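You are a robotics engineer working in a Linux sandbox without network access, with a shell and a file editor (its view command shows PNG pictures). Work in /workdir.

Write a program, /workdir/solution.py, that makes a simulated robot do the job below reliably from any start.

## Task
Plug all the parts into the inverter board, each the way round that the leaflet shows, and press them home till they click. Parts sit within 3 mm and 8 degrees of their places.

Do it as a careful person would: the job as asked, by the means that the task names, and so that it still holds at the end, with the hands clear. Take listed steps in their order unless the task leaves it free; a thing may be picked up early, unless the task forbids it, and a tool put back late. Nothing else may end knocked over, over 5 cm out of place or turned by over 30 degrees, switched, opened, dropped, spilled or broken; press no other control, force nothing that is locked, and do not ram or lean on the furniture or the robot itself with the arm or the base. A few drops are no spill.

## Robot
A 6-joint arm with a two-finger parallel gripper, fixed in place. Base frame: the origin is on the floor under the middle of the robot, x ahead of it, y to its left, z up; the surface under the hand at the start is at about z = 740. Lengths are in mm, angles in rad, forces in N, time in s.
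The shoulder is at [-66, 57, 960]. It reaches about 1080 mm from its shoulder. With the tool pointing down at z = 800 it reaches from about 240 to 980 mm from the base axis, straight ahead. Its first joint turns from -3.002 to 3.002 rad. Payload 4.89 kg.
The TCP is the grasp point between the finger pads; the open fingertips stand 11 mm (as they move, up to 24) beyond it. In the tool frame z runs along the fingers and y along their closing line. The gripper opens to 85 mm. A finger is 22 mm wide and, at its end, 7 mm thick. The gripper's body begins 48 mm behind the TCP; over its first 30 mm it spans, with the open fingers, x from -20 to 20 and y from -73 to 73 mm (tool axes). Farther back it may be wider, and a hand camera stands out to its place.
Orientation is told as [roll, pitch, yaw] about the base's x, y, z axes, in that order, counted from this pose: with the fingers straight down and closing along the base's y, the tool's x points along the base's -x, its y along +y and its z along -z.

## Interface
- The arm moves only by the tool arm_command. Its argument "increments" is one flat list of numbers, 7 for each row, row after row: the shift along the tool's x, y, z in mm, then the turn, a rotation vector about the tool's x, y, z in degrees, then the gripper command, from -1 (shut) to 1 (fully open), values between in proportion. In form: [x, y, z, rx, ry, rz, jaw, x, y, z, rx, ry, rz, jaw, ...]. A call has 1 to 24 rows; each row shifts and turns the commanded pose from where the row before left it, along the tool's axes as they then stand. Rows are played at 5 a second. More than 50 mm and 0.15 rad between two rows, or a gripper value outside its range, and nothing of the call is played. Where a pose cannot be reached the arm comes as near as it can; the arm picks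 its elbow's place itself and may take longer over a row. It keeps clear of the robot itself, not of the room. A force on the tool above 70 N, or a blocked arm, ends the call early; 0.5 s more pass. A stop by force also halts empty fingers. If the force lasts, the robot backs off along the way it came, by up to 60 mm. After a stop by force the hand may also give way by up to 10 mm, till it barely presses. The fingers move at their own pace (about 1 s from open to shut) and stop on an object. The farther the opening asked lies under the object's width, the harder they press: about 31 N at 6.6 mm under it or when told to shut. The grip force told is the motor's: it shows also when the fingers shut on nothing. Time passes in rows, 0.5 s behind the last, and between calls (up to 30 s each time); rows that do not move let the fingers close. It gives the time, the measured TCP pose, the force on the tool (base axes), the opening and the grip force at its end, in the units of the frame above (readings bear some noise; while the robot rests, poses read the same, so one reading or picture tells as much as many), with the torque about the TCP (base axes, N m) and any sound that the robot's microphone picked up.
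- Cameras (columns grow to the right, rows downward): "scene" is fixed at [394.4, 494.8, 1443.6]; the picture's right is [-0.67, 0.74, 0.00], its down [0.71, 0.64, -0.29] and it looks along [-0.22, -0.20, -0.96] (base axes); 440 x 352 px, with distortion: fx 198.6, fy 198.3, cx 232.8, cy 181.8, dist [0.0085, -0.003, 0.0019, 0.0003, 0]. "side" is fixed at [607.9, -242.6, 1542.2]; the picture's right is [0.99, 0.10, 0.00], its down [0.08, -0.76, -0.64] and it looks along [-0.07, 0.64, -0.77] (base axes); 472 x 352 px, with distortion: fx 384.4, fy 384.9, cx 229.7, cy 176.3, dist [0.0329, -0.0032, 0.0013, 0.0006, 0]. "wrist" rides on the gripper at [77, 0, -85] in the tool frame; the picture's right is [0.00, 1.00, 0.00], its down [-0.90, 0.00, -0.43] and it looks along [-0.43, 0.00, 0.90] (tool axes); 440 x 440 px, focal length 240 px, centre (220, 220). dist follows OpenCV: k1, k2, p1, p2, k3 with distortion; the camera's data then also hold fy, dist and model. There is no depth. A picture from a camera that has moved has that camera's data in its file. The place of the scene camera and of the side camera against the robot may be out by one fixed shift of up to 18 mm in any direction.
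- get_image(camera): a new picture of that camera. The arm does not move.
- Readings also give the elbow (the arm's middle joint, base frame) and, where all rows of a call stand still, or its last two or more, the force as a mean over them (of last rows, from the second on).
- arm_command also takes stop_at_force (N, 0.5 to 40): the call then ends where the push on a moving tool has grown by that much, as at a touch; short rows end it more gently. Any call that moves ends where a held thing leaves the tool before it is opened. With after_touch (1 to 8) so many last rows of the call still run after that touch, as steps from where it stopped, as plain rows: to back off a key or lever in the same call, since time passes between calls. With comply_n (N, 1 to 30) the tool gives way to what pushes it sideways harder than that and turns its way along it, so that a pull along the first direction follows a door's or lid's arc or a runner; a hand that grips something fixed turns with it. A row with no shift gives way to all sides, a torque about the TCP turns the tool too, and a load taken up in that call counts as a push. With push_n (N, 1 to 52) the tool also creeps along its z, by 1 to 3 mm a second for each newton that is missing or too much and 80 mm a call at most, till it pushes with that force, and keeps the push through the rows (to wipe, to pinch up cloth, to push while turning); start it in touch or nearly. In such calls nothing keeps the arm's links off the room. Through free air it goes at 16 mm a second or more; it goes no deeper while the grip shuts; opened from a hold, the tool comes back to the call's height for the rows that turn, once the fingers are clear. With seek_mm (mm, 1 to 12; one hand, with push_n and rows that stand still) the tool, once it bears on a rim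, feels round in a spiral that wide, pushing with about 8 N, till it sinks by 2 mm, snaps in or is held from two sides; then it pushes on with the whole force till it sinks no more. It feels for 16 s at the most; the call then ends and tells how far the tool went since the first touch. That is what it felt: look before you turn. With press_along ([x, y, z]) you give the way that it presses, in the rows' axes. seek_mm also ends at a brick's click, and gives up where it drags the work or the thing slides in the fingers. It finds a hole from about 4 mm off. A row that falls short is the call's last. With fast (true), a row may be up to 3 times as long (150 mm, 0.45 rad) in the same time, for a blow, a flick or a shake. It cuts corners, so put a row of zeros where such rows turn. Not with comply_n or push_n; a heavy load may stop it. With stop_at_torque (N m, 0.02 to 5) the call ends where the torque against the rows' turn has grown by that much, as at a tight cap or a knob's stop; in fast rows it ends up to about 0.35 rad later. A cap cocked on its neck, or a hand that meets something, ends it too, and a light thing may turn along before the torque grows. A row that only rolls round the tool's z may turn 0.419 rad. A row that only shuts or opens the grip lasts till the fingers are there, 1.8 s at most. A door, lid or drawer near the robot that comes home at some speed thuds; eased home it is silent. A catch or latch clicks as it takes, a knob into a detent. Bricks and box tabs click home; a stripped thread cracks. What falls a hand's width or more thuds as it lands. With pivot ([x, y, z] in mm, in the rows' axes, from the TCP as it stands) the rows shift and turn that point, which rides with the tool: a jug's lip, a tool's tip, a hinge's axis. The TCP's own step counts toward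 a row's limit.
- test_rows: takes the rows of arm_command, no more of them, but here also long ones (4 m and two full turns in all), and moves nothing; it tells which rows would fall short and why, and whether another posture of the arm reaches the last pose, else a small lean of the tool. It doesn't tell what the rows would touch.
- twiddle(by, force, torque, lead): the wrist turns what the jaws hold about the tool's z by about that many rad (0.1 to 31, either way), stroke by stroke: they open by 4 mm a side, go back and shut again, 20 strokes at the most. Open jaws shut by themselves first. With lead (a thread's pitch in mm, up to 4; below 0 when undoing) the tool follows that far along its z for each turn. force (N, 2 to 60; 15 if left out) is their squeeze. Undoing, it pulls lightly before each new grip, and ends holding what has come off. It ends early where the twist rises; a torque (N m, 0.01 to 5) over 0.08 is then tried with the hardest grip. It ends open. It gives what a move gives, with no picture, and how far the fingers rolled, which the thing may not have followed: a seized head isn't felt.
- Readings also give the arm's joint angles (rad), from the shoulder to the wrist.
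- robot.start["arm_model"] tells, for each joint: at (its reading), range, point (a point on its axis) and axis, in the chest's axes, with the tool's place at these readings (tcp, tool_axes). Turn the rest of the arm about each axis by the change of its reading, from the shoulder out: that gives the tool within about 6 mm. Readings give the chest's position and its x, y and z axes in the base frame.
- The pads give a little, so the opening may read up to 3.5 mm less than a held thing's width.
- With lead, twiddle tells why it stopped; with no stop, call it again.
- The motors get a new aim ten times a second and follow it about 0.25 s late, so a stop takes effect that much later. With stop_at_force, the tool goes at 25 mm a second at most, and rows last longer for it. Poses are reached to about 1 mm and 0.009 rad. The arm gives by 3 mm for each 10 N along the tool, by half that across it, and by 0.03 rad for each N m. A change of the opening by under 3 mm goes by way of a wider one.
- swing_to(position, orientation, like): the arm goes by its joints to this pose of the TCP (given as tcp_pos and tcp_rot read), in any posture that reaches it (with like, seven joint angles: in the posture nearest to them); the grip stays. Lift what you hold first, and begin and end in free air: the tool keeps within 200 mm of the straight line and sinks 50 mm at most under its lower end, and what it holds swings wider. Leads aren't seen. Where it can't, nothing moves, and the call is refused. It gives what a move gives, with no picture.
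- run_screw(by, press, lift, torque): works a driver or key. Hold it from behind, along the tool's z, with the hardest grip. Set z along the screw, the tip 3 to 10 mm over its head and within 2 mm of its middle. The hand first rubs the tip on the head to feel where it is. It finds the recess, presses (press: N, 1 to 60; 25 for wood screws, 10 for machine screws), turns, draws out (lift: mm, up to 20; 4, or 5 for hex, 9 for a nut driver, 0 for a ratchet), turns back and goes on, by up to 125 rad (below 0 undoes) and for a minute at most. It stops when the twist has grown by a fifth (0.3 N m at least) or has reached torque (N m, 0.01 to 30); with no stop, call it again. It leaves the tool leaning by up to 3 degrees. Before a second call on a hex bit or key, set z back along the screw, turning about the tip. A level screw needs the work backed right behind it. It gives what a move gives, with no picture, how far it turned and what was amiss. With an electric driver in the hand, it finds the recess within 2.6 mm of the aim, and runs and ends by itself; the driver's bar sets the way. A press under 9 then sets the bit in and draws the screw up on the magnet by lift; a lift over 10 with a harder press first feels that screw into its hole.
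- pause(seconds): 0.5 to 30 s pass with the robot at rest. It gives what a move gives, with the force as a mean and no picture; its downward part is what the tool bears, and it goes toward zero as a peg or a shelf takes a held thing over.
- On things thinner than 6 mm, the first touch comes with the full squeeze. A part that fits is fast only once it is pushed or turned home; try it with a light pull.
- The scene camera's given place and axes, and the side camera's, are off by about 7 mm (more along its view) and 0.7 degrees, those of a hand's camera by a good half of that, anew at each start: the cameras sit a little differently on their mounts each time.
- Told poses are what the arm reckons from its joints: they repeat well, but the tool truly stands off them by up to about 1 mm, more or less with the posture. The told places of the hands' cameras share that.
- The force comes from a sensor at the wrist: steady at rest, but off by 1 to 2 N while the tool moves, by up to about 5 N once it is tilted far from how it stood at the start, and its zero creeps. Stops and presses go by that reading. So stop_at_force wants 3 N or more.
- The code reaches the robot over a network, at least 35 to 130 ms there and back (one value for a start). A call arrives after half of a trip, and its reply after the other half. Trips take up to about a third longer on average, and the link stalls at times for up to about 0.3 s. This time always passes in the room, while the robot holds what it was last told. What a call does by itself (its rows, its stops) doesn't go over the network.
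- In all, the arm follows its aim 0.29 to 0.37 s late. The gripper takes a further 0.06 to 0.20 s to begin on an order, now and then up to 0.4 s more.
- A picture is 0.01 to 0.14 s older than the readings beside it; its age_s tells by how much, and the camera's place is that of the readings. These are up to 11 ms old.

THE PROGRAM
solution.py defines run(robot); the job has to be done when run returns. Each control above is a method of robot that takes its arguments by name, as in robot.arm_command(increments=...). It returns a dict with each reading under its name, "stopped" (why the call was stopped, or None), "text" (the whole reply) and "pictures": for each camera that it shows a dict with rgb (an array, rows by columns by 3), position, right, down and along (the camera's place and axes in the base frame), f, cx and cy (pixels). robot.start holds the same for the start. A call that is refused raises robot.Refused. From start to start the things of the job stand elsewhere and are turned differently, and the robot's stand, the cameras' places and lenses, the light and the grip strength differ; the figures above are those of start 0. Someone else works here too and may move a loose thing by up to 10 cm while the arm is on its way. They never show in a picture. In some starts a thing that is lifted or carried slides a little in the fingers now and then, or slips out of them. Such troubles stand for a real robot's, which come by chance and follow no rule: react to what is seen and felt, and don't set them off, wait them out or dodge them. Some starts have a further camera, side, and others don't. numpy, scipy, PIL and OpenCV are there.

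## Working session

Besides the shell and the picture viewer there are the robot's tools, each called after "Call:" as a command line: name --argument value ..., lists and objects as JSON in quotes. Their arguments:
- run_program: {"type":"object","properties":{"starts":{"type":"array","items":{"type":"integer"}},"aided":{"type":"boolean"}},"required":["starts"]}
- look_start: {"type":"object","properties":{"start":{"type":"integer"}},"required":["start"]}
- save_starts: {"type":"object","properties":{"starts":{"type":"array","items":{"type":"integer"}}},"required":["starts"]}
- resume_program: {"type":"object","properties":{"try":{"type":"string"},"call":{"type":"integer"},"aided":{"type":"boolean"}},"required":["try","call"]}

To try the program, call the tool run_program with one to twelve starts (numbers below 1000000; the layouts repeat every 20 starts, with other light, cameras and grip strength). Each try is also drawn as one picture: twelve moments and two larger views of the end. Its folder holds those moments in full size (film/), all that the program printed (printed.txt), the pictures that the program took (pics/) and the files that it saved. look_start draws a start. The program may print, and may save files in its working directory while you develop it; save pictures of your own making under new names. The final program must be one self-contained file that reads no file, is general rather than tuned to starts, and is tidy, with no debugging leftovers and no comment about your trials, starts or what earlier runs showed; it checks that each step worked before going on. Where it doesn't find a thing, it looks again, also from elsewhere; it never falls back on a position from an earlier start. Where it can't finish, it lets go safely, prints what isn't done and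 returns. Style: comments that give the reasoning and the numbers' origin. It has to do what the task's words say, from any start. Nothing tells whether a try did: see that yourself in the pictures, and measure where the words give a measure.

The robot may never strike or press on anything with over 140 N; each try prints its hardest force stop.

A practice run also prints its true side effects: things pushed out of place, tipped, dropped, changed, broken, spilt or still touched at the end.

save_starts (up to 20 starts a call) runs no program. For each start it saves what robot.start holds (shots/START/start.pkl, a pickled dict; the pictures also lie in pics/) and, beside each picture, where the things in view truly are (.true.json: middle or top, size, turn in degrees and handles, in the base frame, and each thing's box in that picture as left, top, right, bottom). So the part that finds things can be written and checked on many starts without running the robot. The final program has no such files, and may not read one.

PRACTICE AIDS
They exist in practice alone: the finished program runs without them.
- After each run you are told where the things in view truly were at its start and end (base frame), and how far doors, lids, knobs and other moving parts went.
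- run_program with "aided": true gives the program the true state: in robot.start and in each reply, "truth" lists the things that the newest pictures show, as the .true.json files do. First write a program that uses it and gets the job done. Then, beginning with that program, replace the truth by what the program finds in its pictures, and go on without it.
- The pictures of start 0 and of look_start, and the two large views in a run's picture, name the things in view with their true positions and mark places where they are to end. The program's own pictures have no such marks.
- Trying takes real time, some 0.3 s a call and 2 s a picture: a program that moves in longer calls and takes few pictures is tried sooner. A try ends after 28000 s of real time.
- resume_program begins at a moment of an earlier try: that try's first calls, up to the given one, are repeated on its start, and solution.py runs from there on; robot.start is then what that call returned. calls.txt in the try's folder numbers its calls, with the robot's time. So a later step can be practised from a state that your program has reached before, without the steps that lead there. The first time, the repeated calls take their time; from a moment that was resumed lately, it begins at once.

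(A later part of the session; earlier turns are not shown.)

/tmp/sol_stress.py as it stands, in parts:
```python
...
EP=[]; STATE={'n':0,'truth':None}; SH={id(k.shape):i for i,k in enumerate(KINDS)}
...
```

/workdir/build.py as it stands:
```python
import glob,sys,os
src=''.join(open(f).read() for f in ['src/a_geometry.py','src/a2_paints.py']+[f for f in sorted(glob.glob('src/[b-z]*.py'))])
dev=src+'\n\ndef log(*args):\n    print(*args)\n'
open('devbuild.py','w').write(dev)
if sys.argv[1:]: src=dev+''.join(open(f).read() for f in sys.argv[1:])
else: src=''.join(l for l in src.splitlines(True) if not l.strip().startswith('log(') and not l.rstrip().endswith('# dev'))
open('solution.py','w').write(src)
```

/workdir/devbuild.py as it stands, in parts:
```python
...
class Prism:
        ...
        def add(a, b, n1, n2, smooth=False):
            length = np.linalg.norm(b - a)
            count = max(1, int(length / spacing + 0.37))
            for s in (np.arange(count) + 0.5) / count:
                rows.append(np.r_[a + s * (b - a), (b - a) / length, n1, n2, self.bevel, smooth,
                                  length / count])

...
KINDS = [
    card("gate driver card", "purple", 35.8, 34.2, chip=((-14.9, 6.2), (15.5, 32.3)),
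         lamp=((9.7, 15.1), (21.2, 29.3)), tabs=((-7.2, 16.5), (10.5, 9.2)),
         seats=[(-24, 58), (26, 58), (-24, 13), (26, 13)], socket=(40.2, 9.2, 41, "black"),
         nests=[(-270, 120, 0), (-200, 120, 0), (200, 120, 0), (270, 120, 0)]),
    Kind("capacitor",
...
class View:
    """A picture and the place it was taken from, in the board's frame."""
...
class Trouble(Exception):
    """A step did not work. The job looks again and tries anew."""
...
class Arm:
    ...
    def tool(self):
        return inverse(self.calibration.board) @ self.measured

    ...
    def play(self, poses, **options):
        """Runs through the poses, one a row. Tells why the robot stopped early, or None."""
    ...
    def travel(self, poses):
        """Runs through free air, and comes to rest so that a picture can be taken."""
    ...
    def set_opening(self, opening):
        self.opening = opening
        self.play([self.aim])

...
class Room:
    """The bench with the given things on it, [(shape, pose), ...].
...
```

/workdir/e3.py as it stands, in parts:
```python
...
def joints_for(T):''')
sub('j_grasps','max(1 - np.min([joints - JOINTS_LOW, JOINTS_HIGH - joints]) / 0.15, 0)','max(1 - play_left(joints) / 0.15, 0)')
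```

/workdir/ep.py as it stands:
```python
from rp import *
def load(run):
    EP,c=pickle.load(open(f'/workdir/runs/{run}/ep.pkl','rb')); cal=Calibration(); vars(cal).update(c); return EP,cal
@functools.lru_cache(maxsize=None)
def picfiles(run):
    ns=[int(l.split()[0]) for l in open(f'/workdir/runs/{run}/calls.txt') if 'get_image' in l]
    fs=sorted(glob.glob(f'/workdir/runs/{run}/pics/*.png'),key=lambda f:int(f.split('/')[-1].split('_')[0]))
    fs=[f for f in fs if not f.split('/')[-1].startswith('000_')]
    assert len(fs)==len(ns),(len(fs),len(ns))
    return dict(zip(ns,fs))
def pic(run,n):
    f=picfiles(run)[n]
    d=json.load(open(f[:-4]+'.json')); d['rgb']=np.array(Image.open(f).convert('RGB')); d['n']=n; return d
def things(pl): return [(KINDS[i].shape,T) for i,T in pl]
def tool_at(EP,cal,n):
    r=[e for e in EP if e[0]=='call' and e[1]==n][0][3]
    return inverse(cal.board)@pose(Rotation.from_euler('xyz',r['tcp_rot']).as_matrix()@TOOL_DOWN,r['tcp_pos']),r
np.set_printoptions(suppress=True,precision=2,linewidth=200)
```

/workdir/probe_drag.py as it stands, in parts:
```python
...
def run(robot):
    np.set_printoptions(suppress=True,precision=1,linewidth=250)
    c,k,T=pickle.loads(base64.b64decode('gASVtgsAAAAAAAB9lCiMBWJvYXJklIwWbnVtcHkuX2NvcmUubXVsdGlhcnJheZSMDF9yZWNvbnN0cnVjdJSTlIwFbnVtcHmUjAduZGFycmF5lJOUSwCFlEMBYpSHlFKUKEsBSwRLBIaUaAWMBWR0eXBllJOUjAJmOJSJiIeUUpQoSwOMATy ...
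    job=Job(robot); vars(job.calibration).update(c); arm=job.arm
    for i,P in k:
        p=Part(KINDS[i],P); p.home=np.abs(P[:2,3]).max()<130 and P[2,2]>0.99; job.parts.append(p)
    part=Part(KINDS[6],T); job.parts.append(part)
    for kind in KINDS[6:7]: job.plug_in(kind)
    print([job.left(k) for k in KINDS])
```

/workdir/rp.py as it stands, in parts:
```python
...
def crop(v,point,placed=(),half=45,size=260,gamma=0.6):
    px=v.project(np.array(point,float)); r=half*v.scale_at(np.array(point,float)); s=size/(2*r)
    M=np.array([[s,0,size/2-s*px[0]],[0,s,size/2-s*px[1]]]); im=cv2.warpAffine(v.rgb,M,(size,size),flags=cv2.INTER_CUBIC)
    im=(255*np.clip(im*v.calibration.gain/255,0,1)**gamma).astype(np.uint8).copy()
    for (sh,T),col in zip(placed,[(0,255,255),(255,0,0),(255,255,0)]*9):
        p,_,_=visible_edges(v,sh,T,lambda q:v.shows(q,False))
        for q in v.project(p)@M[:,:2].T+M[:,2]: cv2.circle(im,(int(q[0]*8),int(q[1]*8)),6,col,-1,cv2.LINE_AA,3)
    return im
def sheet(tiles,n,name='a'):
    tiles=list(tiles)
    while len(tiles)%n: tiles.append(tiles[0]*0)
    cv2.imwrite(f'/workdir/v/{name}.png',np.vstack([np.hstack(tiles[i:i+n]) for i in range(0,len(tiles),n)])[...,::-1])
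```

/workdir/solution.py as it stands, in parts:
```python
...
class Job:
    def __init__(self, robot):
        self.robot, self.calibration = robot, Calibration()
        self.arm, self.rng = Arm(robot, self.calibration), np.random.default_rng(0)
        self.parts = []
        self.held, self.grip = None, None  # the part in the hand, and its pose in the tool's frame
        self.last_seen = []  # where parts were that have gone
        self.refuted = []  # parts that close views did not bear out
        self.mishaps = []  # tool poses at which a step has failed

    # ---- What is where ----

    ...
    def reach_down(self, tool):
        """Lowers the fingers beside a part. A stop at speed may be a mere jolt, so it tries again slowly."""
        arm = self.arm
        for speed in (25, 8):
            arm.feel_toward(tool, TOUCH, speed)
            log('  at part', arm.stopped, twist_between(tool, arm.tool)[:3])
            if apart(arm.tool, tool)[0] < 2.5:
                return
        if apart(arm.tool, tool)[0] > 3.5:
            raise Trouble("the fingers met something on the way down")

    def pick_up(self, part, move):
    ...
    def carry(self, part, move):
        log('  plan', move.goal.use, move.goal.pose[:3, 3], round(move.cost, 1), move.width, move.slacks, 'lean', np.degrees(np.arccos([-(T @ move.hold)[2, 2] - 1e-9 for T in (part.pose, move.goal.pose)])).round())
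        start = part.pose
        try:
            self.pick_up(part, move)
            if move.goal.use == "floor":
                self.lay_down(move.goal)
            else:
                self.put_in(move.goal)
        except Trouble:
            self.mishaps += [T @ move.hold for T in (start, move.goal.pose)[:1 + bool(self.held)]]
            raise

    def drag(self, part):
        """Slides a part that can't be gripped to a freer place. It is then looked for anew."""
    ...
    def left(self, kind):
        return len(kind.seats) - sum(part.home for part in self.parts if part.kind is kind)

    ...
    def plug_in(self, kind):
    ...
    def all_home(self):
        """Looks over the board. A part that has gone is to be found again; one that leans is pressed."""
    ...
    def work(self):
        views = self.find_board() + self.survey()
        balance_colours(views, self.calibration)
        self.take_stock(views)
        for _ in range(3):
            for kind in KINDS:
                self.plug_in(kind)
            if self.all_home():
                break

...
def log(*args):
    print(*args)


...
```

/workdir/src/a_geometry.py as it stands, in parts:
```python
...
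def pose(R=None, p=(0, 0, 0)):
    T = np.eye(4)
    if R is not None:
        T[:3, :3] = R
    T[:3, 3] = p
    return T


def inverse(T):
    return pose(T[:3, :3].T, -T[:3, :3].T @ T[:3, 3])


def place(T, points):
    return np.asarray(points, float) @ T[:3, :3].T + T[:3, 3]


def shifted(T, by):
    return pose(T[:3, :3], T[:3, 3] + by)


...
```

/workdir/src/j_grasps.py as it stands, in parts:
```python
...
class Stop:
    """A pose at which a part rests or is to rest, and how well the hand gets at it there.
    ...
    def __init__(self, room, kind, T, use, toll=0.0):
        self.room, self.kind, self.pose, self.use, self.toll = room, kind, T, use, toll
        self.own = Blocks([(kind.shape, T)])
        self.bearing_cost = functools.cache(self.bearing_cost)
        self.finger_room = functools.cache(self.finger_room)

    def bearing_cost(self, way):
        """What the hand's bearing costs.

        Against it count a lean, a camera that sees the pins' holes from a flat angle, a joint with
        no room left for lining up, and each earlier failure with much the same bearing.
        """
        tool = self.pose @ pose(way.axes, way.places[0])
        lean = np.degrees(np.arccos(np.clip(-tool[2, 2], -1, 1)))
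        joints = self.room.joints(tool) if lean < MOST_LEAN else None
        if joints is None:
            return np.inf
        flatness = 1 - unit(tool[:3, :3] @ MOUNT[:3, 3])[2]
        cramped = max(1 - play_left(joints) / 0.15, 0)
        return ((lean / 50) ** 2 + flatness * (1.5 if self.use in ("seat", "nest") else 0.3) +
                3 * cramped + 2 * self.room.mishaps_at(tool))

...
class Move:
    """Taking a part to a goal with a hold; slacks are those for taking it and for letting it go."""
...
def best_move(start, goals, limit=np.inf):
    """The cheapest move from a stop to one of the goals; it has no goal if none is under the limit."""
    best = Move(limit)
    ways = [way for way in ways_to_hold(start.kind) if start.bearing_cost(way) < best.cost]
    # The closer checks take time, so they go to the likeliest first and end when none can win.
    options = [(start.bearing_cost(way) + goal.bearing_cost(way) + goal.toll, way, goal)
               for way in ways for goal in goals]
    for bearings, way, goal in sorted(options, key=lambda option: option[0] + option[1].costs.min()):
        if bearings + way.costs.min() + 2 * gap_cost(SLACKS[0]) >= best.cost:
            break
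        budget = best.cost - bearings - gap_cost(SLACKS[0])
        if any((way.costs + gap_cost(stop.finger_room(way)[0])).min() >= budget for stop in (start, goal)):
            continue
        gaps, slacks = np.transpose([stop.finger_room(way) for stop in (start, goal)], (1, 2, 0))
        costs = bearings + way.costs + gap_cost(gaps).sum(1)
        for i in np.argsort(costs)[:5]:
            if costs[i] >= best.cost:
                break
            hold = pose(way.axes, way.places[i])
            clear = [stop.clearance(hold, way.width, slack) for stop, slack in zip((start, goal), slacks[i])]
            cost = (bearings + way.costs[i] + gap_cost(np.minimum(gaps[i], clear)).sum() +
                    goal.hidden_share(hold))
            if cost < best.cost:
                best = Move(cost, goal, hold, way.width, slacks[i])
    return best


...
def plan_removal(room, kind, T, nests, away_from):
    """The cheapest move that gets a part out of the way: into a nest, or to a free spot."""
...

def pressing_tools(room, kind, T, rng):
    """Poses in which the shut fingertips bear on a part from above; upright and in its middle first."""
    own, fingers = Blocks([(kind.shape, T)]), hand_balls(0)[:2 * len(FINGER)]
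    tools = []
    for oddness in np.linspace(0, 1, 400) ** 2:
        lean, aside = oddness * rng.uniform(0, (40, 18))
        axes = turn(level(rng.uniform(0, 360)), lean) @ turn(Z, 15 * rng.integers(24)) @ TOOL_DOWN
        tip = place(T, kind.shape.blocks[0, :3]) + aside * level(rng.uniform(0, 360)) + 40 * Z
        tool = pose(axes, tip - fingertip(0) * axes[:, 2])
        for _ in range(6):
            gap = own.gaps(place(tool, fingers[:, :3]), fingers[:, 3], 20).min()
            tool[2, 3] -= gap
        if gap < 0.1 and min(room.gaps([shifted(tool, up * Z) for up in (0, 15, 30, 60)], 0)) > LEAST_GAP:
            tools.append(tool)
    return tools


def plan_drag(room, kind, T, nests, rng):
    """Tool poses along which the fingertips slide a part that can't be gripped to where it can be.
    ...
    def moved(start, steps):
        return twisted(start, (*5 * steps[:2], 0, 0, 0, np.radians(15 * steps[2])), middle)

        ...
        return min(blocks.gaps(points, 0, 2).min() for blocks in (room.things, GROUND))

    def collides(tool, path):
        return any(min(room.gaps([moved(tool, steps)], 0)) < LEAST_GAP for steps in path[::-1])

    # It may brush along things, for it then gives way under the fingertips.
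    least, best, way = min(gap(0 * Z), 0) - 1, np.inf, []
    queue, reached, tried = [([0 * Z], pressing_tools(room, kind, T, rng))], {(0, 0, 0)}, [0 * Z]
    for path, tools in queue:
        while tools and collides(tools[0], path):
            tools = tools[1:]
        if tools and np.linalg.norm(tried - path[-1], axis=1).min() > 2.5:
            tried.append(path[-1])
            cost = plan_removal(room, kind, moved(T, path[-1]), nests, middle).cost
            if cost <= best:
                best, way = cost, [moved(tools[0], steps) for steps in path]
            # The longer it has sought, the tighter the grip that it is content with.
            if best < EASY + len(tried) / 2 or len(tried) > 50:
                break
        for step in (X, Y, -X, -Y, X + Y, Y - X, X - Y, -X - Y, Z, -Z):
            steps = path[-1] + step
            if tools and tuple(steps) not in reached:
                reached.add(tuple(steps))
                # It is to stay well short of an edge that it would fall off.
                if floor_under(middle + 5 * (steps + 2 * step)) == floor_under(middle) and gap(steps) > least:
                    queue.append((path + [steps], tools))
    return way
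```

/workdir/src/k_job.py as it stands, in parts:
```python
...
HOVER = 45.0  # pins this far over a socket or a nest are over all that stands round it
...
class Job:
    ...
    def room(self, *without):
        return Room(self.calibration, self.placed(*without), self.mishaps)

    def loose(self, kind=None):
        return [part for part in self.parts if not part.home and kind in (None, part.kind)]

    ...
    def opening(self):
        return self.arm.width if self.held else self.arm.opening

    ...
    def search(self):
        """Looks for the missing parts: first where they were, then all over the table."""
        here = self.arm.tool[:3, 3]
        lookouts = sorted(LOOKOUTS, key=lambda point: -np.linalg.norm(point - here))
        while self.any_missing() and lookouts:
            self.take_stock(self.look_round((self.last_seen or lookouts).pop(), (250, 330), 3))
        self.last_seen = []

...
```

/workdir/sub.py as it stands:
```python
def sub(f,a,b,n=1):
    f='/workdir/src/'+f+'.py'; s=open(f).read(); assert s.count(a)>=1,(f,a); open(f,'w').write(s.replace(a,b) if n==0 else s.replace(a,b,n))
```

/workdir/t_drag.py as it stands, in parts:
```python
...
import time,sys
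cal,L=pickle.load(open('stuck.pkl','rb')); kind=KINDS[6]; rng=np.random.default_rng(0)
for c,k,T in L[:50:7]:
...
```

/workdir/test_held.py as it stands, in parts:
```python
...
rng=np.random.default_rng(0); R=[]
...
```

```bash
cd /workdir; ls runs/024_start23/pics | tail -22 | tr '\n' ' '; tail -75 runs/024_start23/calls.txt | grep -n get_image | tr '\n' ' '; sed -n 296,312p src/k_job.py; sed -n 1,60p rp.py
```

```text
533_wrist.json 533_wrist.png 535_wrist.json 535_wrist.png 538_wrist.json 538_wrist.png 542_wrist.json 542_wrist.png 549_wrist.json 549_wrist.png 558_wrist.json 558_wrist.png 561_wrist.json 561_wrist.png 563_wrist.json 563_wrist.png 566_wrist.json 566_wrist.png 574_wrist.json 574_wrist.png 576_wrist.json 576_wrist.png 2:459 872.7 s get_image 5:462 878.3 s get_image 7:464 880.7 s get_image 9:466 883.3 s get_image 18:475 923.0 s get_image 20:477 925.2 s get_image 22:479 927.0 s get_image 24:481 930.3 s get_image 26:483 932.3 s get_image 29:486 941.1 s get_image 33:490 956.4 s get_image 40:497 967.5 s get_image 48:505 981.0 s get_image 51:508 989.3 s get_image 53:510 994.3 s get_image 56:513 1000.8 s get_image 64:521 1015.9 s get_image 66:523 1018.8 s get_image         over = (part.kind.pin_length + 3) * Z
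        for _ in range(4):
            if self.slack_at(goal)[1] < 0.3:
                raise Trouble(f"the {part.kind.name} has slid, and the fingers no longer fit beside it")
            if arm.feel_toward(shifted(target, over) @ inverse(self.grip), TOUCH, 25):
                log('  touched early', (arm.tool @ self.grip)[2, 3] - target[2, 3] - part.kind.pin_length)
                arm.move(shifted(arm.aim, 4 * Z))
            view = self.check_grip()
            shift = board_shift(view, self.placed() + [(part.kind.shape, part.pose)], goal.pose[:3, 3])
            target = shifted(goal.pose, shift)
            off, angle = apart(part.pose, shifted(target, over))
            log('  lined up', 'shift', shift, 'off', twist_between(shifted(target, over), part.pose) * np.repeat([1, 57.3], 3), 'aim-tool', (arm.aim - view.tool)[:3, 3])
            if off < 3.5 and angle < 4:
                arm.move(arm.aim_for(shifted(target, over) @ inverse(self.grip), view.tool))
                return target
        raise Trouble(f"the {part.kind.name} could not be lined up")

from S import *
import json,glob,pickle,dv,sys
from PIL import Image
KD={k.name:k for k in KINDS}
def pics(run):
    out={}
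    for f in sorted(glob.glob(f'/workdir/runs/{run}/pics/*_wrist.png'),key=lambda f:int(f.split('/')[-1].split('_')[0])):
        d=json.load(open(f[:-4]+'.json')); d['rgb']=np.array(Image.open(f).convert('RGB')); out[int(f.split('/')[-1].split('_')[0])]=d
    return out
def calib(run,P):
    import lay
    n=int(run.split('start')[1])%20; o,y,_=lay.board(n); c=Calibration(); c.board=pose(turn(Z,y),(*o,747))
    V=[View(P[k],85,c) for k in list(P)[1:13]]
    calibrate(V[:1],c,[20,6,3,0]); m=calibrate(V[:6],c,[10,5,2,0,0,0]); [v.settle() for v in V]; balance_colours(V,c); return c
def crop(v,point,placed=(),half=45,size=260,gamma=0.6):
    px=v.project(np.array(point,float)); r=half*v.scale_at(np.array(point,float)); s=size/(2*r)
    M=np.array([[s,0,size/2-s*px[0]],[0,s,size/2-s*px[1]]]); im=cv2.warpAffine(v.rgb,M,(size,size),flags=cv2.INTER_CUBIC)
    im=(255*np.clip(im*v.calibration.gain/255,0,1)**gamma).astype(np.uint8).copy()
    for (sh,T),col in zip(placed,[(0,255,255),(255,0,0),(255,255,0)]*9):
        p,_,_=visible_edges(v,sh,T,lambda q:v.shows(q,False))
        for q in v.project(p)@M[:,:2].T+M[:,2]: cv2.circle(im,(int(q[0]*8),int(q[1]*8)),6,col,-1,cv2.LINE_AA,3)
    return im
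def sheet(tiles,n,name='a'):
    tiles=list(tiles)
    while len(tiles)%n: tiles.append(tiles[0]*0)
    cv2.imwrite(f'/workdir/v/{name}.png',np.vstack([np.hstack(tiles[i:i+n]) for i in range(0,len(tiles),n)])[...,::-1])
```

```bash
cd /workdir; ls runs/024_start23/pics/*.png | sort -V | tail -18 | tr '\n' ' '; python3 - <<'E'
from ep import *
cal,L=pickle.load(open('stuck.pkl','rb'))
fs=sorted(glob.glob('runs/024_start23/pics/*_wrist.png'),key=lambda f:int(f.split('/')[-1].split('_')[0]))[-17:]
tiles=[]
for f in fs[:12]:
    d=json.load(open(f[:-4]+'.json')); d['rgb']=np.array(Image.open(f).convert('RGB'))
    v=View(d,85,cal)
    t=crop(v,(-80,10,50),[(KINDS[1].shape,KINDS[1].seats[1])],half=50,size=300)
    cv2.putText(t,f.split('/')[-1][:3],(5,20),0,0.7,(255,255,0),2); tiles.append(t)
sheet(tiles,4)
E
```

```text
runs/024_start23/pics/513_wrist.png runs/024_start23/pics/515_wrist.png runs/024_start23/pics/517_wrist.png runs/024_start23/pics/527_wrist.png runs/024_start23/pics/529_wrist.png runs/024_start23/pics/531_wrist.png runs/024_start23/pics/533_wrist.png runs/024_start23/pics/535_wrist.png runs/024_start23/pics/538_wrist.png runs/024_start23/pics/542_wrist.png runs/024_start23/pics/549_wrist.png runs/024_start23/pics/558_wrist.png runs/024_start23/pics/561_wrist.png runs/024_start23/pics/563_wrist.png runs/024_start23/pics/566_wrist.png runs/024_start23/pics/574_wrist.png runs/024_start23/pics/576_wrist.png 
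```

View /workdir/v/a.png

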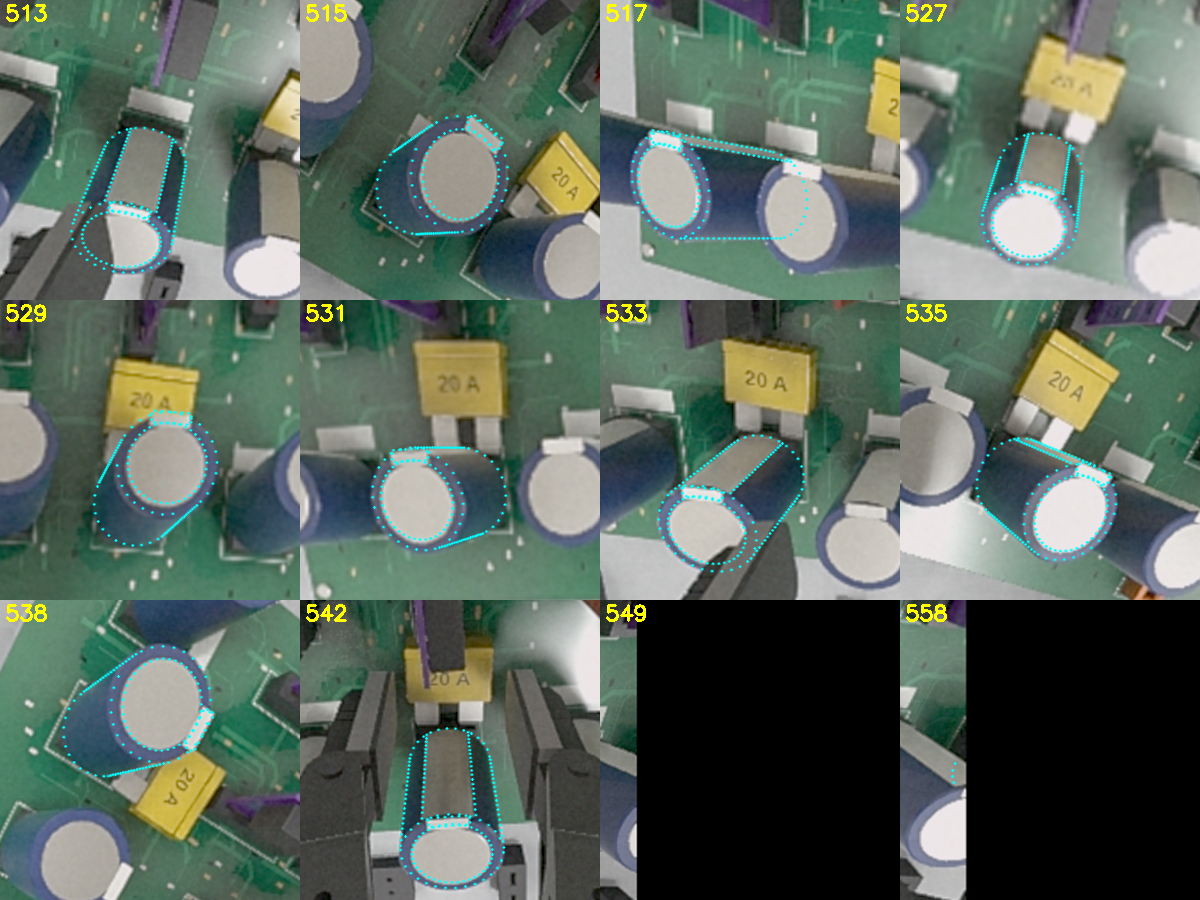

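```bash
cd /workdir; python3 - <<'E'
s=open('probe_drag.py').read()
i=s.index("    for kind in KINDS[6:7]")
s=s[:i]+'''    for _ in range(3):
        for kind in KINDS: job.plug_in(kind)
        if job.all_home(): break
    print([job.left(k) for k in KINDS])
'''
open('probe_drag.py','w').write(s)
E
python3 build.py probe_drag.py; sed -i '/^ *log(.  final/s/^/ /;' /dev/null; python3 - <<'E'
s=open('/workdir/solution.py').read()
s=s.replace("def log(*args):\n    print(*args)","def log(*args):\n    if not str(args[0]).strip().startswith(('fit','held','lined','before','touch','at part','width','last')): print(*args)")
open('/workdir/solution.py','w').write(s)
E
```

```text
sed: couldn't edit /dev/null: not a regular file
```

Call:
resume_program --try "022_start23" --call 460 --aided true

```text
start 23: the program ran to its end; ended at 1293 s after 209 calls; force stops 0; side effects: none; picture: runs/025_start23/film.png
truly, at the start (base frame, mm): gate driver card middle [685.0, -50.0, 771.0], turned -90.0 degrees; gate driver card middle [685.0, 20.0, 771.0], turned -90.0 degrees; gate driver card middle [685.0, -450.0, 771.0], turned -90.0 degrees; gate driver card middle [685.0, -520.0, 771.0], turned -90.0 degrees; round capacitor middle [492.0, -25.0, 771.0], turned -171.0 degrees; round capacitor middle [706.0, -128.0, 771.0], turned -47.0 degrees; round capacitor middle [780.0, 8.0, 771.0], turned 144.0 degrees; ring choke middle [491.0, -602.0, 757.0], turned 31.0 degrees; current sensor middle [722.0, -268.0, 755.0], turned 13.0 degrees; control card middle [550.0, -460.0, 774.0], turned -90.0 degrees; black relay middle [747.0, -416.0, 765.0], turned 155.0 degrees; yellow fuse middle [728.0, -177.0, 752.0], turned 131.0 degrees; yellow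 fuse middle [627.0, 159.0, 747.0], turned -62.0 degrees; orange terminal block middle [429.0, -82.0, 750.0], turned -115.0 degrees; green terminal block middle [704.0, -681.0, 755.0], turned 124.0 degrees; inverter main board middle [570.0, -250.0, 770.0], turned -90.0 degrees
truly, at the end (base frame, mm): gate driver card middle [624.0, -277.0, 802.0], turned -90.0 degrees; gate driver card middle [579.0, -277.0, 802.0], turned -90.0 degrees; gate driver card middle [579.0, -226.0, 802.0], turned -90.0 degrees; gate driver card middle [624.0, -227.0, 802.0], turned -90.0 degrees; round capacitor middle [628.0, -156.0, 803.0], turned -90.0 degrees; round capacitor middle [534.0, -156.0, 804.0], turned -90.0 degrees; round capacitor middle [581.0, -156.0, 803.0], turned -90.0 degrees; ring choke middle [625.0, -345.0, 805.0], turned -90.0 degrees; current sensor middle [578.0, -345.0, 798.0], turned -90.0 degrees; control card middle [538.0, -254.0, 805.0], turned -90.0 degrees; black relay middle [534.0, -351.0, 798.0], turned -90.0 degrees; yellow fuse middle [502.0, -250.0, 797.0], turned 90.0 degrees; yellow fuse middle [502.0, -205.0, 797.0], turned 90.0 degrees; orange terminal block middle [498.0, -138.0, 796.0], turned -90.0 degrees; green terminal block middle [499.0, -305.0, 795.0], turned -90.0 degrees; inverter main board middle [570.0, -250.0, 770.0], turned -90.0 degrees
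se [1973.8    0.7    0.5] [-0.5  0.3 -0.3]
  final green terminal block [3422.7    0.9    0.2] [ 0.3  1.  -0.2]
  final orange terminal block [738.8   0.9   0.2] [ 0.1 -0.2  0.5]
  final capacitor [4596.7    0.6    0. ] [-5.1  0.3  0.9]
  final capacitor [4125.     0.7    0.2] [0.1 0.3 0.1]
  final capacitor [4644.     0.8    0.2] [2.5 0.4 0.4]
  final relay [4971.5    0.9    0.2] [0.9 0.3 0.6]
  final ring choke [3605.9    0.8    0.7] [-0.1  0.2 -0.3]
  final fuse [1914.5    0.7    0.5] [-0.1 -0.   1.4]
  pressed False [ 4.2 -0.   0.4]
  pressed False [-1.4  1.4  0.6]
  final gate driver card [2081.5    0.7    0.1] [ 0.6  0.4 -0.1]
  final gate driver card [1729.2    0.8    0.3] [ 0.8  0.5 -0.7]
  final gate driver card [1853.     0.8    0.4] [ 0.7  0.4 -0.1]
  final gate driver card [2240.5    0.8    0.3] [1.4 0.3 0.5]
  final current sensor [3117.8    0.9    0.6] [0.4 0.2 0.4]
  final control card [4255.7    0.7    0.4] [ 0.2 -0.2  1.5]
  final fuse [2054.3    0.7    0.6] [-0.3  0.2  1.5]
  final green terminal block [3053.1    0.9    0.2] [0.2 1.  0.2]
  final orange terminal block [2022.     0.8    0.3] [ 0.2 -0.2  0.2]
  final capacitor [4153.2    0.8    0.2] [-0.2  0.2 -0.3]
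  final capacitor [4020.2    0.8    0.2] [0.5 0.3 0.4]
  final capacitor [3613.4    0.8    0.2] [ 0.5  0.2 -0.3]
  final relay [2988.6    0.9    0.1] [0.9 0.3 0.8]
  final ring choke [3668.1    0.8    0.6] [ 0.1  0.2 -0.6]
  final fuse [1817.8    0.8    0.6] [0.2 0.4 2.4]
  pressed False [0.8 0.5 0.7]
  final gate driver card [2145.4    0.8    0.4] [0.6 0.3 0. ]
  final gate driver card [1999.4    0.8    0.3] [ 1.   0.3 -0. ]
  final gate driver card [2061.3    0.8    0.4] [ 0.7  0.3 -0.2]
  final gate driver card [2351.8    0.8    0.4] [1.3 0.3 0.5]
  final current sensor [2977.2    0.9    0.6] [0.2 0.2 0.4]
  final control card [4570.9    0.8    0.4] [ 0.3  0.3 -0.5]
  final fuse [1932.4    0.5    0.3] [-0.4  0.1 -0.6]
  final green terminal block [2973.4    0.9    0.1] [ 0.4  0.8 -0.2]
  final orange terminal block [708.3   0.8   0.1] [-0.4 -0.2 -1.2]
  final capacitor [4487.5    0.7    0.1] [-0.1  0.2 -0. ]
  final capacitor [4756.9    0.8    0.2] [0.4 0.3 0.4]
  final capacitor [4012.7    0.8    0.1] [ 0.7  0.1 -0. ]
  final relay [4507.4    0.9    0.1] [1.  0.3 0.7]
  final ring choke [3701.6    0.9    0.7] [-0.2  0.1 -0.4]
  final fuse [1853.6    0.6    0.4] [ 0.3  0.5 -0.6]
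[np.int64(0), np.int64(0), np.int64(0), np.int64(0), np.int64(0), np.int64(0), np.int64(0), 0, 0]
```

```bash
cd /workdir; python3 - <<'E'
from sub import sub
sub('j_grasps','''    def bearing_cost(self, way):
''','''    def is_hooked(self):
        """Whether something overhangs the part, so that lifting it would lever that loose."""
        skin = place(self.pose, self.kind.shape.skin(1.2)[0][:, :3])
        gaps = [self.room.things.gaps(skin + up * Z, 0, 1).min() for up in (1.5, 4, 7, 11, 16, 24, 36)]
        return min(gaps) < gaps[0] - 0.6

    def bearing_cost(self, way):
''')
sub('j_grasps','''    best = Move(limit)
    ways = [''','''    best = Move(limit)
    if start.is_hooked():
        return best
    ways = [''')
sub('j_grasps','''        self.bearing_cost = functools.cache(self.bearing_cost)
''','''        self.is_hooked = functools.cache(self.is_hooked)
        self.bearing_cost = functools.cache(self.bearing_cost)
''')
E
python3 build.py; cat > t_hook.py <<'E'
from ep import *
import re,os
# every inspected pose of the recent runs: how many count as hooked?
n=0
for run in sorted(os.path.basename(os.path.dirname(f)) for f in glob.glob('runs/0[12]*/ep.pkl') if f[5:8]>='014'):
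    try: EP,cal=load(run)
    except Exception as e: continue
    ns=[int(re.search(r'#(\d+)',l).group(1)) for l in open(f'runs/{run}/log.txt') if 'truth-inspected' in l]
    for m in ns:
        fits=[e for e in EP if e[0]=='fit' and e[1]==m]
        if not fits: continue
        e=fits[0]; kind=KINDS[e[2]]; T=e[5]['pose']; room=Room(cal,things(e[3][1])); n+=1
        if Stop(room,kind,T,'start').is_hooked():
            skin=place(T,kind.shape.skin(1.2)[0][:,:3])
            print(run,m,kind.name,place(T,kind.shape.middle).round(),T[2,:3].round(1),np.array([room.things.gaps(skin+up*Z,0,1).min() for up in (1.5,4,7,11,16,24,36)]))
print(n)
cal=load('022_start23')[1]
for kind in KINDS:
    for T in kind.nests+kind.seats:
        for dz in (-1,0,1,3): 
            if Stop(Room(cal,[]),kind,shifted(T,dz*Z),'start').is_hooked(): print('nest/seat',kind.name,T[:3,3],dz)
E
export OMP_NUM_THREADS=1; python3 t_hook.py
```

```text
015_start17 495 current sensor [166. -22.  14.] [-0.  -0.6  0.8] [-0.02 -0.25 -1.37 -1.35 -1.33 -0.24  1.  ]
015_start17 651 control card [53. -8. 52.] [ 0.6 -0.8 -0. ] [-0.75 -0.75 -0.99 -0.94 -1.28 -1.85  0.17]
015_start17 672 control card [53. -8. 52.] [ 0.6 -0.8 -0. ] [-0.79 -0.79 -0.97 -0.97 -1.37 -1.93  0.09]
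015_start17 693 control card [53. -7. 52.] [ 0.6 -0.8 -0. ] [-0.78 -0.85 -1.08 -1.08 -1.68 -2.15 -0.11]
015_start17 713 control card [53. -6. 52.] [ 0.5 -0.8 -0. ] [-0.75 -0.75 -0.76 -1.71 -1.71 -3.25 -2.39]
015_start17 735 control card [53. -5. 52.] [ 0.5 -0.8  0. ] [-0.79 -0.77 -1.54 -3.19 -3.25 -4.53 -2.92]
015_start17 754 control card [55. -6. 51.] [ 0.5 -0.9 -0. ] [-1.84 -0.94 -0.77 -1.57 -2.81 -2.97 -4.29]
015_start17 774 control card [54. -5. 52.] [ 0.5 -0.9  0. ] [-1.58 -0.79 -0.79 -2.46 -3.23 -4.19 -3.74]
015_start17 793 control card [54. -5. 51.] [ 0.5 -0.9 -0. ] [-2.55 -1.3  -0.79 -1.4  -3.23 -3.47 -4.65]
015_start17 805 control card [55. -6. 51.] [ 0.5 -0.9  0. ] [-1.62 -0.72 -0.72 -2.13 -2.89 -3.67 -3.94]
015_start17 824 control card [54. -5. 51.] [ 0.5 -0.9  0. ] [-1.79 -0.9  -0.8  -1.97 -3.21 -3.76 -3.97]
015_start17 844 control card [54. -5. 51.] [ 0.5 -0.9  0. ] [-1.4  -0.78 -0.78 -2.33 -2.95 -4.47 -3.39]
015_start17 863 control card [ 57. -12.  52.] [ 0.5 -0.8  0. ] [-0.93  0.32  0.32  0.13 -0.01 -1.69 -2.12]
015_start17 889 control card [ 56. -10.  51.] [ 0.5 -0.8 -0. ] [-1.19 -0.49  0.83  0.3  -0.66 -1.39 -2.23]
015_start17 914 control card [57. -9. 51.] [ 0.5 -0.9 -0. ] [-1.59 -0.91  0.58 -0.28 -0.48 -1.98 -2.36]
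015_start4 731 relay [ 41. -46.  52.] [-0.  -0.4 -0.9] [ 1.    1.    1.    1.   -0.59 -0.15  1.  ]
020_start29 192 capacitor [-49.  39.  46.] [-0.7 -0.7  0. ] [-0.07 -1.1  -1.97 -2.9  -3.07 -3.06 -0.25]
022_start23 503 fuse [-65. -45.  35.] [0. 1. 0.] [-0.25 -0.66 -1.21 -1.21 -1.21 -1.21 -1.21]
022_start23 524 fuse [-64. -46.  35.] [-0.   1.   0.1] [ 0.27 -0.68 -1.22 -1.22 -1.22 -1.22 -1.22]
022_start23 544 fuse [-64. -46.  35.] [ 0.  -1.   0.1] [ 0.46 -0.12 -1.23 -1.23 -1.23 -1.23 -1.23]
022_start23 564 fuse [-64. -47.  35.] [-0.   1.   0.1] [ 0.   -0.64 -1.68 -1.68 -1.68 -1.68 -1.68]
022_start23 585 fuse [-64. -47.  35.] [ 0.  -1.   0.1] [-0.22 -1.02 -1.82 -1.82 -1.82 -1.82 -1.82]
022_start23 604 fuse [-64. -46.  35.] [-0.   1.   0.1] [ 0.61 -0.44 -0.98 -0.98 -0.98 -0.98 -0.98]
022_start23 643 fuse [-64. -44.  35.] [ 0.  -1.   0.1] [ 0.01 -0.73 -1.47 -1.47 -1.47 -1.47 -1.47]
022_start23 663 fuse [-65. -44.  35.] [0.  1.  0.1] [-0.48 -0.98 -2.04 -2.04 -2.04 -2.04 -2.04]
022_start23 683 fuse [-65. -45.  35.] [0.  1.  0.1] [-0.07 -0.97 -1.57 -1.57 -1.57 -1.57 -1.57]
022_start23 702 fuse [-64. -40.  35.] [0.  1.  0.1] [ 0.25 -0.28 -0.82 -0.82 -0.82 -0.82 -0.82]
022_start23 856 fuse [-64. -47.  35.] [0. 1. 0.] [ 0.02 -0.88 -1.43 -1.43 -1.43 -1.43 -1.43]
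022_start23 875 fuse [-64. -46.  35.] [ 0. -1.  0.] [ 0.02 -0.75 -1.42 -1.42 -1.42 -1.42 -1.42]
022_start23 895 fuse [-65. -45.  35.] [ 0.  -1.   0.1] [-0.22 -0.9  -1.72 -1.72 -1.72 -1.72 -1.72]
022_start23 914 fuse [-65. -45.  35.] [-0.   1.   0.1] [-0.03 -0.96 -1.55 -1.55 -1.55 -1.55 -1.55]
022_start23 952 fuse [-62. -46.  35.] [-0.   1.   0.1] [1.   0.3  0.12 0.12 0.12 0.12 0.12]
022_start23 999 fuse [-64. -47.  35.] [ 0. -1.  0.] [ 0.02 -1.09 -1.69 -1.69 -1.69 -1.69 -1.69]
022_start23 1019 fuse [-64. -47.  35.] [ 0.  -1.   0.1] [ 0.04 -0.91 -1.67 -1.67 -1.67 -1.67 -1.67]
022_start23 1038 fuse [-63. -46.  35.] [-0.  1.  0.] [ 0.86 -0.41 -0.84 -0.84 -0.84 -0.84 -0.84]
022_start23 1058 fuse [-64. -45.  35.] [0.  1.  0.1] [ 0.16 -0.8  -1.34 -1.34 -1.34 -1.34 -1.34]
022_start23 1098 fuse [-64. -41.  35.] [-0.  1.  0.] [-0.38 -0.73 -1.44 -1.44 -1.44 -1.44 -1.44]
022_start23 1137 fuse [-63. -46.  35.] [-0.   1.   0.1] [ 1.    0.   -0.53 -0.53 -0.53 -0.53 -0.53]
022_start23 1177 fuse [-64. -48.  35.] [-0.  -1.   0.1] [-0.16 -0.75 -1.81 -1.81 -1.81 -1.81 -1.81]
022_start23 1203 fuse [-64. -47.  35.] [0. 1. 0.] [-0.08 -1.11 -1.7  -1.7  -1.7  -1.7  -1.7 ]
022_start23 1222 fuse [-64. -47.  35.] [-0.   1.   0.1] [-0.09 -0.56 -1.69 -1.69 -1.69 -1.69 -1.69]
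022_start23 1242 fuse [-65. -47.  35.] [0. 1. 0.] [-0.28 -1.24 -1.79 -1.79 -1.79 -1.79 -1.79]
022_start23 1264 fuse [-65. -46.  35.] [ 0.  -1.   0.1] [-0.26 -0.68 -1.65 -1.65 -1.65 -1.65 -1.65]
022_start23 1285 fuse [-65. -45.  35.] [-0.  1.  0.] [-0.37 -1.07 -1.85 -1.85 -1.85 -1.85 -1.85]
022_start23 1305 fuse [-65. -46.  35.] [0.  1.  0.1] [-0.21 -0.65 -1.63 -1.63 -1.63 -1.63 -1.63]
022_start23 1327 fuse [-64. -40.  35.] [-0. -1.  0.] [ 0.43 -0.7  -1.25 -1.25 -1.25 -1.25 -1.25]
022_start23 1347 fuse [-64. -48.  35.] [-0. -1.  0.] [-0.29 -1.15 -1.71 -1.71 -1.71 -1.71 -1.71]
022_start23 1366 fuse [-64. -47.  35.] [0. 1. 0.] [-0.26 -1.11 -1.73 -1.73 -1.73 -1.73 -1.73]
022_start23 1385 fuse [-64. -47.  35.] [-0.  -1.   0.1] [ 0.14 -0.59 -1.39 -1.39 -1.39 -1.39 -1.39]
022_start23 1404 fuse [-64. -47.  35.] [-0.   1.   0.1] [-0.11 -0.97 -1.82 -1.82 -1.82 -1.82 -1.82]
022_start23 1426 fuse [-64. -46.  35.] [-0.   1.   0.1] [ 0.18 -0.74 -1.52 -1.52 -1.52 -1.52 -1.52]
022_start23 1465 fuse [-65. -43.  35.] [0. 1. 0.] [-0.49 -0.88 -2.13 -2.13 -2.13 -2.13 -2.13]
022_start23 1485 fuse [-63. -45.  35.] [-0.   1.   0.1] [1.   0.38 0.13 0.13 0.13 0.13 0.13]
950
```

```bash
cd /workdir; python3 - <<'E'
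from sub import sub
sub('j_grasps','''    def is_hooked(self):
        """Whether something overhangs the part, so that lifting it would lever that loose."""
        skin = place(self.pose, self.kind.shape.skin(1.2)[0][:, :3])
        gaps = [self.room.things.gaps(skin + up * Z, 0, 1).min() for up in (1.5, 4, 7, 11, 16, 24, 36)]
        return min(gaps) < gaps[0] - 0.6

''','')
sub('j_grasps','''    if start.is_hooked():
        return best
''','')
sub('j_grasps','''        self.is_hooked = functools.cache(self.is_hooked)
''','')
sub('j_grasps','''def pressing_tools(''','''def is_hooked(room, kind, T):
    """Whether something overhangs a part, and would be levered loose if the part were lifted."""
    skin = place(T, kind.shape.skin(1.2)[0][:, :3])
    gaps = [room.things.gaps(skin + up * Z, 0, 1).min() for up in (1.5, 4, 7, 11, 16, 24, 36)]
    return min(gaps) < gaps[0] - 0.6


def pressing_tools(''')
sub('j_grasps','''            cost = plan_removal(room, kind, moved(T, path[-1]), nests, middle).cost
''','''            end = moved(T, path[-1])
            cost = np.inf if is_hooked(room, kind, end) else plan_removal(room, kind, end, nests, middle).cost
''')
sub('j_grasps','''        for step in (X, Y, -X, -Y, X + Y, Y - X, X - Y, -X - Y, Z, -Z):
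''','''        for step in choices:
''')
sub('j_grasps','''    for path, tools in queue:
''','''    choices = [*rng.permutation([X, Y, -X, -Y]), *rng.permutation([X + Y, Y - X, X - Y, -X - Y, Z, -Z])]
    for path, tools in queue:
''')
sub('k_job','''        start = part.pose
        try:
            self.pick_up(part, move)''','''        start = part.pose
        # One that is hooked is dragged out first. Where that has failed twice, lifting is all that is left.
        tries = sum(np.linalg.norm(middle - part.middle) < 10 for middle in self.dragged_from)
        if tries < 2 and is_hooked(self.room(part), part.kind, start):
            return self.drag(part)
        try:
            self.pick_up(part, move)''')
sub('k_job','''        arm = self.arm
        way = plan_drag(''','''        arm = self.arm
        self.dragged_from.append(part.middle)
        way = plan_drag(''')
sub('k_job','''        self.mishaps = []  # tool poses at which a step has failed
''','''        self.mishaps = []  # tool poses at which a step has failed
        self.dragged_from = []  # where parts lay that could not be lifted
''')
E
python3 build.py; awk 'length>110' solution.py; python3 -m pyflakes solution.py 2>/dev/null; sed -n '/^def is_hooked/,$p' src/j_grasps.py; grep -n "stop_at_force\|push\|nudge" fake.py | head -20
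```

```text
def is_hooked(room, kind, T):
    """Whether something overhangs a part, and would be levered loose if the part were lifted."""
    skin = place(T, kind.shape.skin(1.2)[0][:, :3])
    gaps = [room.things.gaps(skin + up * Z, 0, 1).min() for up in (1.5, 4, 7, 11, 16, 24, 36)]
    return min(gaps) < gaps[0] - 0.6


def pressing_tools(room, kind, T, rng):
    """Poses in which the shut fingertips bear on a part from above; upright and in its middle first."""
    own, fingers = Blocks([(kind.shape, T)]), hand_balls(0)[:2 * len(FINGER)]
    tools = []
    for oddness in np.linspace(0, 1, 400) ** 2:
        lean, aside = oddness * rng.uniform(0, (40, 18))
        axes = turn(level(rng.uniform(0, 360)), lean) @ turn(Z, 15 * rng.integers(24)) @ TOOL_DOWN
        tip = place(T, kind.shape.blocks[0, :3]) + aside * level(rng.uniform(0, 360)) + 40 * Z
        tool = pose(axes, tip - fingertip(0) * axes[:, 2])
        for _ in range(6):
            gap = own.gaps(place(tool, fingers[:, :3]), fingers[:, 3], 20).min()
            tool[2, 3] -= gap
        if gap < 0.1 and min(room.gaps([shifted(tool, up * Z) for up in (0, 15, 30, 60)], 0)) > LEAST_GAP:
            tools.append(tool)
    return tools


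def plan_drag(room, kind, T, nests, rng):
    """Tool poses along which the fingertips slide a part that can't be gripped to where it can be.

    The way is sought outward, in steps of 5 mm or 15 degrees. Where it leads to no such place, it
    is the longest there is.
    """
    skin, middle = place(T, kind.shape.skin(3.5)[0][:, :3]) + 2 * Z, place(T, kind.shape.middle)

    def moved(start, steps):
        return twisted(start, (*5 * steps[:2], 0, 0, 0, np.radians(15 * steps[2])), middle)

    def gap(steps):
        points = place(moved(pose(), steps), skin)
        return min(blocks.gaps(points, 0, 2).min() for blocks in (room.things, GROUND))

    def collides(tool, path):
        return any(min(room.gaps([moved(tool, steps)], 0)) < LEAST_GAP for steps in path[::-1])

    # It may brush along things, for it then gives way under the fingertips.
    least, best, way = min(gap(0 * Z), 0) - 1, np.inf, []
    queue, reached, tried = [([0 * Z], pressing_tools(room, kind, T, rng))], {(0, 0, 0)}, [0 * Z]
    choices = [*rng.permutation([X, Y, -X, -Y]), *rng.permutation([X + Y, Y - X, X - Y, -X - Y, Z, -Z])]
    for path, tools in queue:
        while tools and collides(tools[0], path):
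            tools = tools[1:]
        if tools and np.linalg.norm(tried - path[-1], axis=1).min() > 2.5:
            tried.append(path[-1])
            end = moved(T, path[-1])
            cost = np.inf if is_hooked(room, kind, end) else plan_removal(room, kind, end, nests, middle).cost
            if cost <= best:
                best, way = cost, [moved(tools[0], steps) for steps in path]
            # The longer it has sought, the tighter the grip that it is content with.
            if best < EASY + len(tried) / 2 or len(tried) > 50:
                break
        for step in choices:
            steps = path[-1] + step
            if tools and tuple(steps) not in reached:
                reached.add(tuple(steps))
                # It is to stay well short of an edge that it would fall off.
                if floor_under(middle + 5 * (steps + 2 * step)) == floor_under(middle) and gap(steps) > least:
                    queue.append((path + [steps], tools))
    return way
104:    def arm_command(s,increments,stop_at_force=None,push_n=None,seek_mm=None,press_along=None,**k):
110:        if push_n:
111:            d=np.array(press_along if press_along is not None else Z)*3; rows=np.tile([*d,0,0,0,rows[0,6]],(8,1)); stop_at_force=push_n
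119:                if b and b.startswith('hand') and stop_at_force and stop_at_force>12 and not s.held:
123:                if b and (stop_at_force or b!='bottom'):
126:                        if seat and stop_at_force>12 and not s.held.seated: s.held.seated=True; s.held.T=H; heard={'heard':'snap'}
127:                    elif not stop_at_force: s.ev('COLLISION',b)
129:                    stopped='the force on the tool changed by as much as was asked' if stop_at_force else 'force'; break
150:        return dict(stopped=None if push_n else stopped,text='',t=s.t,tcp_pos=list(W[:3,3]+s.rng.normal(0,.1,3)),tcp_rot=list(Rotation.from_matrix(W[:3,:3]@TOOL_DOWN).as_euler('xyz')),ft_force=[0,0,0],gripper_width=s.w,grasp_force=31 if s.held else 0,**heard)
```

```bash
cd /workdir; cat > stress2.py <<'E'


# ---- dev stress: drops parts over the board on purpose ----
SR=np.random.default_rng(); DROPPED=set()
_put=Job.put_in
def _p(self,goal):
    key=(self.held.kind.name,tuple(goal.pose[:2,3]))
    if goal.use=='seat' and key not in DROPPED:
        DROPPED.add(key); arm=self.arm
        if SR.random()<(0.8 if KINDS.index(self.held.kind)>=5 else 0.2):
            for _ in range(10):
                T=shifted(goal.pose,(self.held.kind.pin_length+HOVER+5)*Z)
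                T[:2,3]=(SR.choice([-62,60,SR.uniform(-100,100)])+SR.uniform(-8,8),SR.uniform(-55,55))
                route=self.room().route(arm.aim,T@inverse(self.grip),self.opening(),self.load())
                if route:
                    arm.travel(route); w=arm.width
                    log('DROP',(arm.tool@self.grip)[:3,3]); arm.set_opening(min(w+8,85)); arm.play([arm.aim]*3); arm.set_opening(0) if arm.width<w+20 else None
                    raise Trouble('dropped on purpose')
    return _put(self,goal)
Job.put_in=_p
E
python3 build.py rec.py stress2.py
```

```text
(no output)
```

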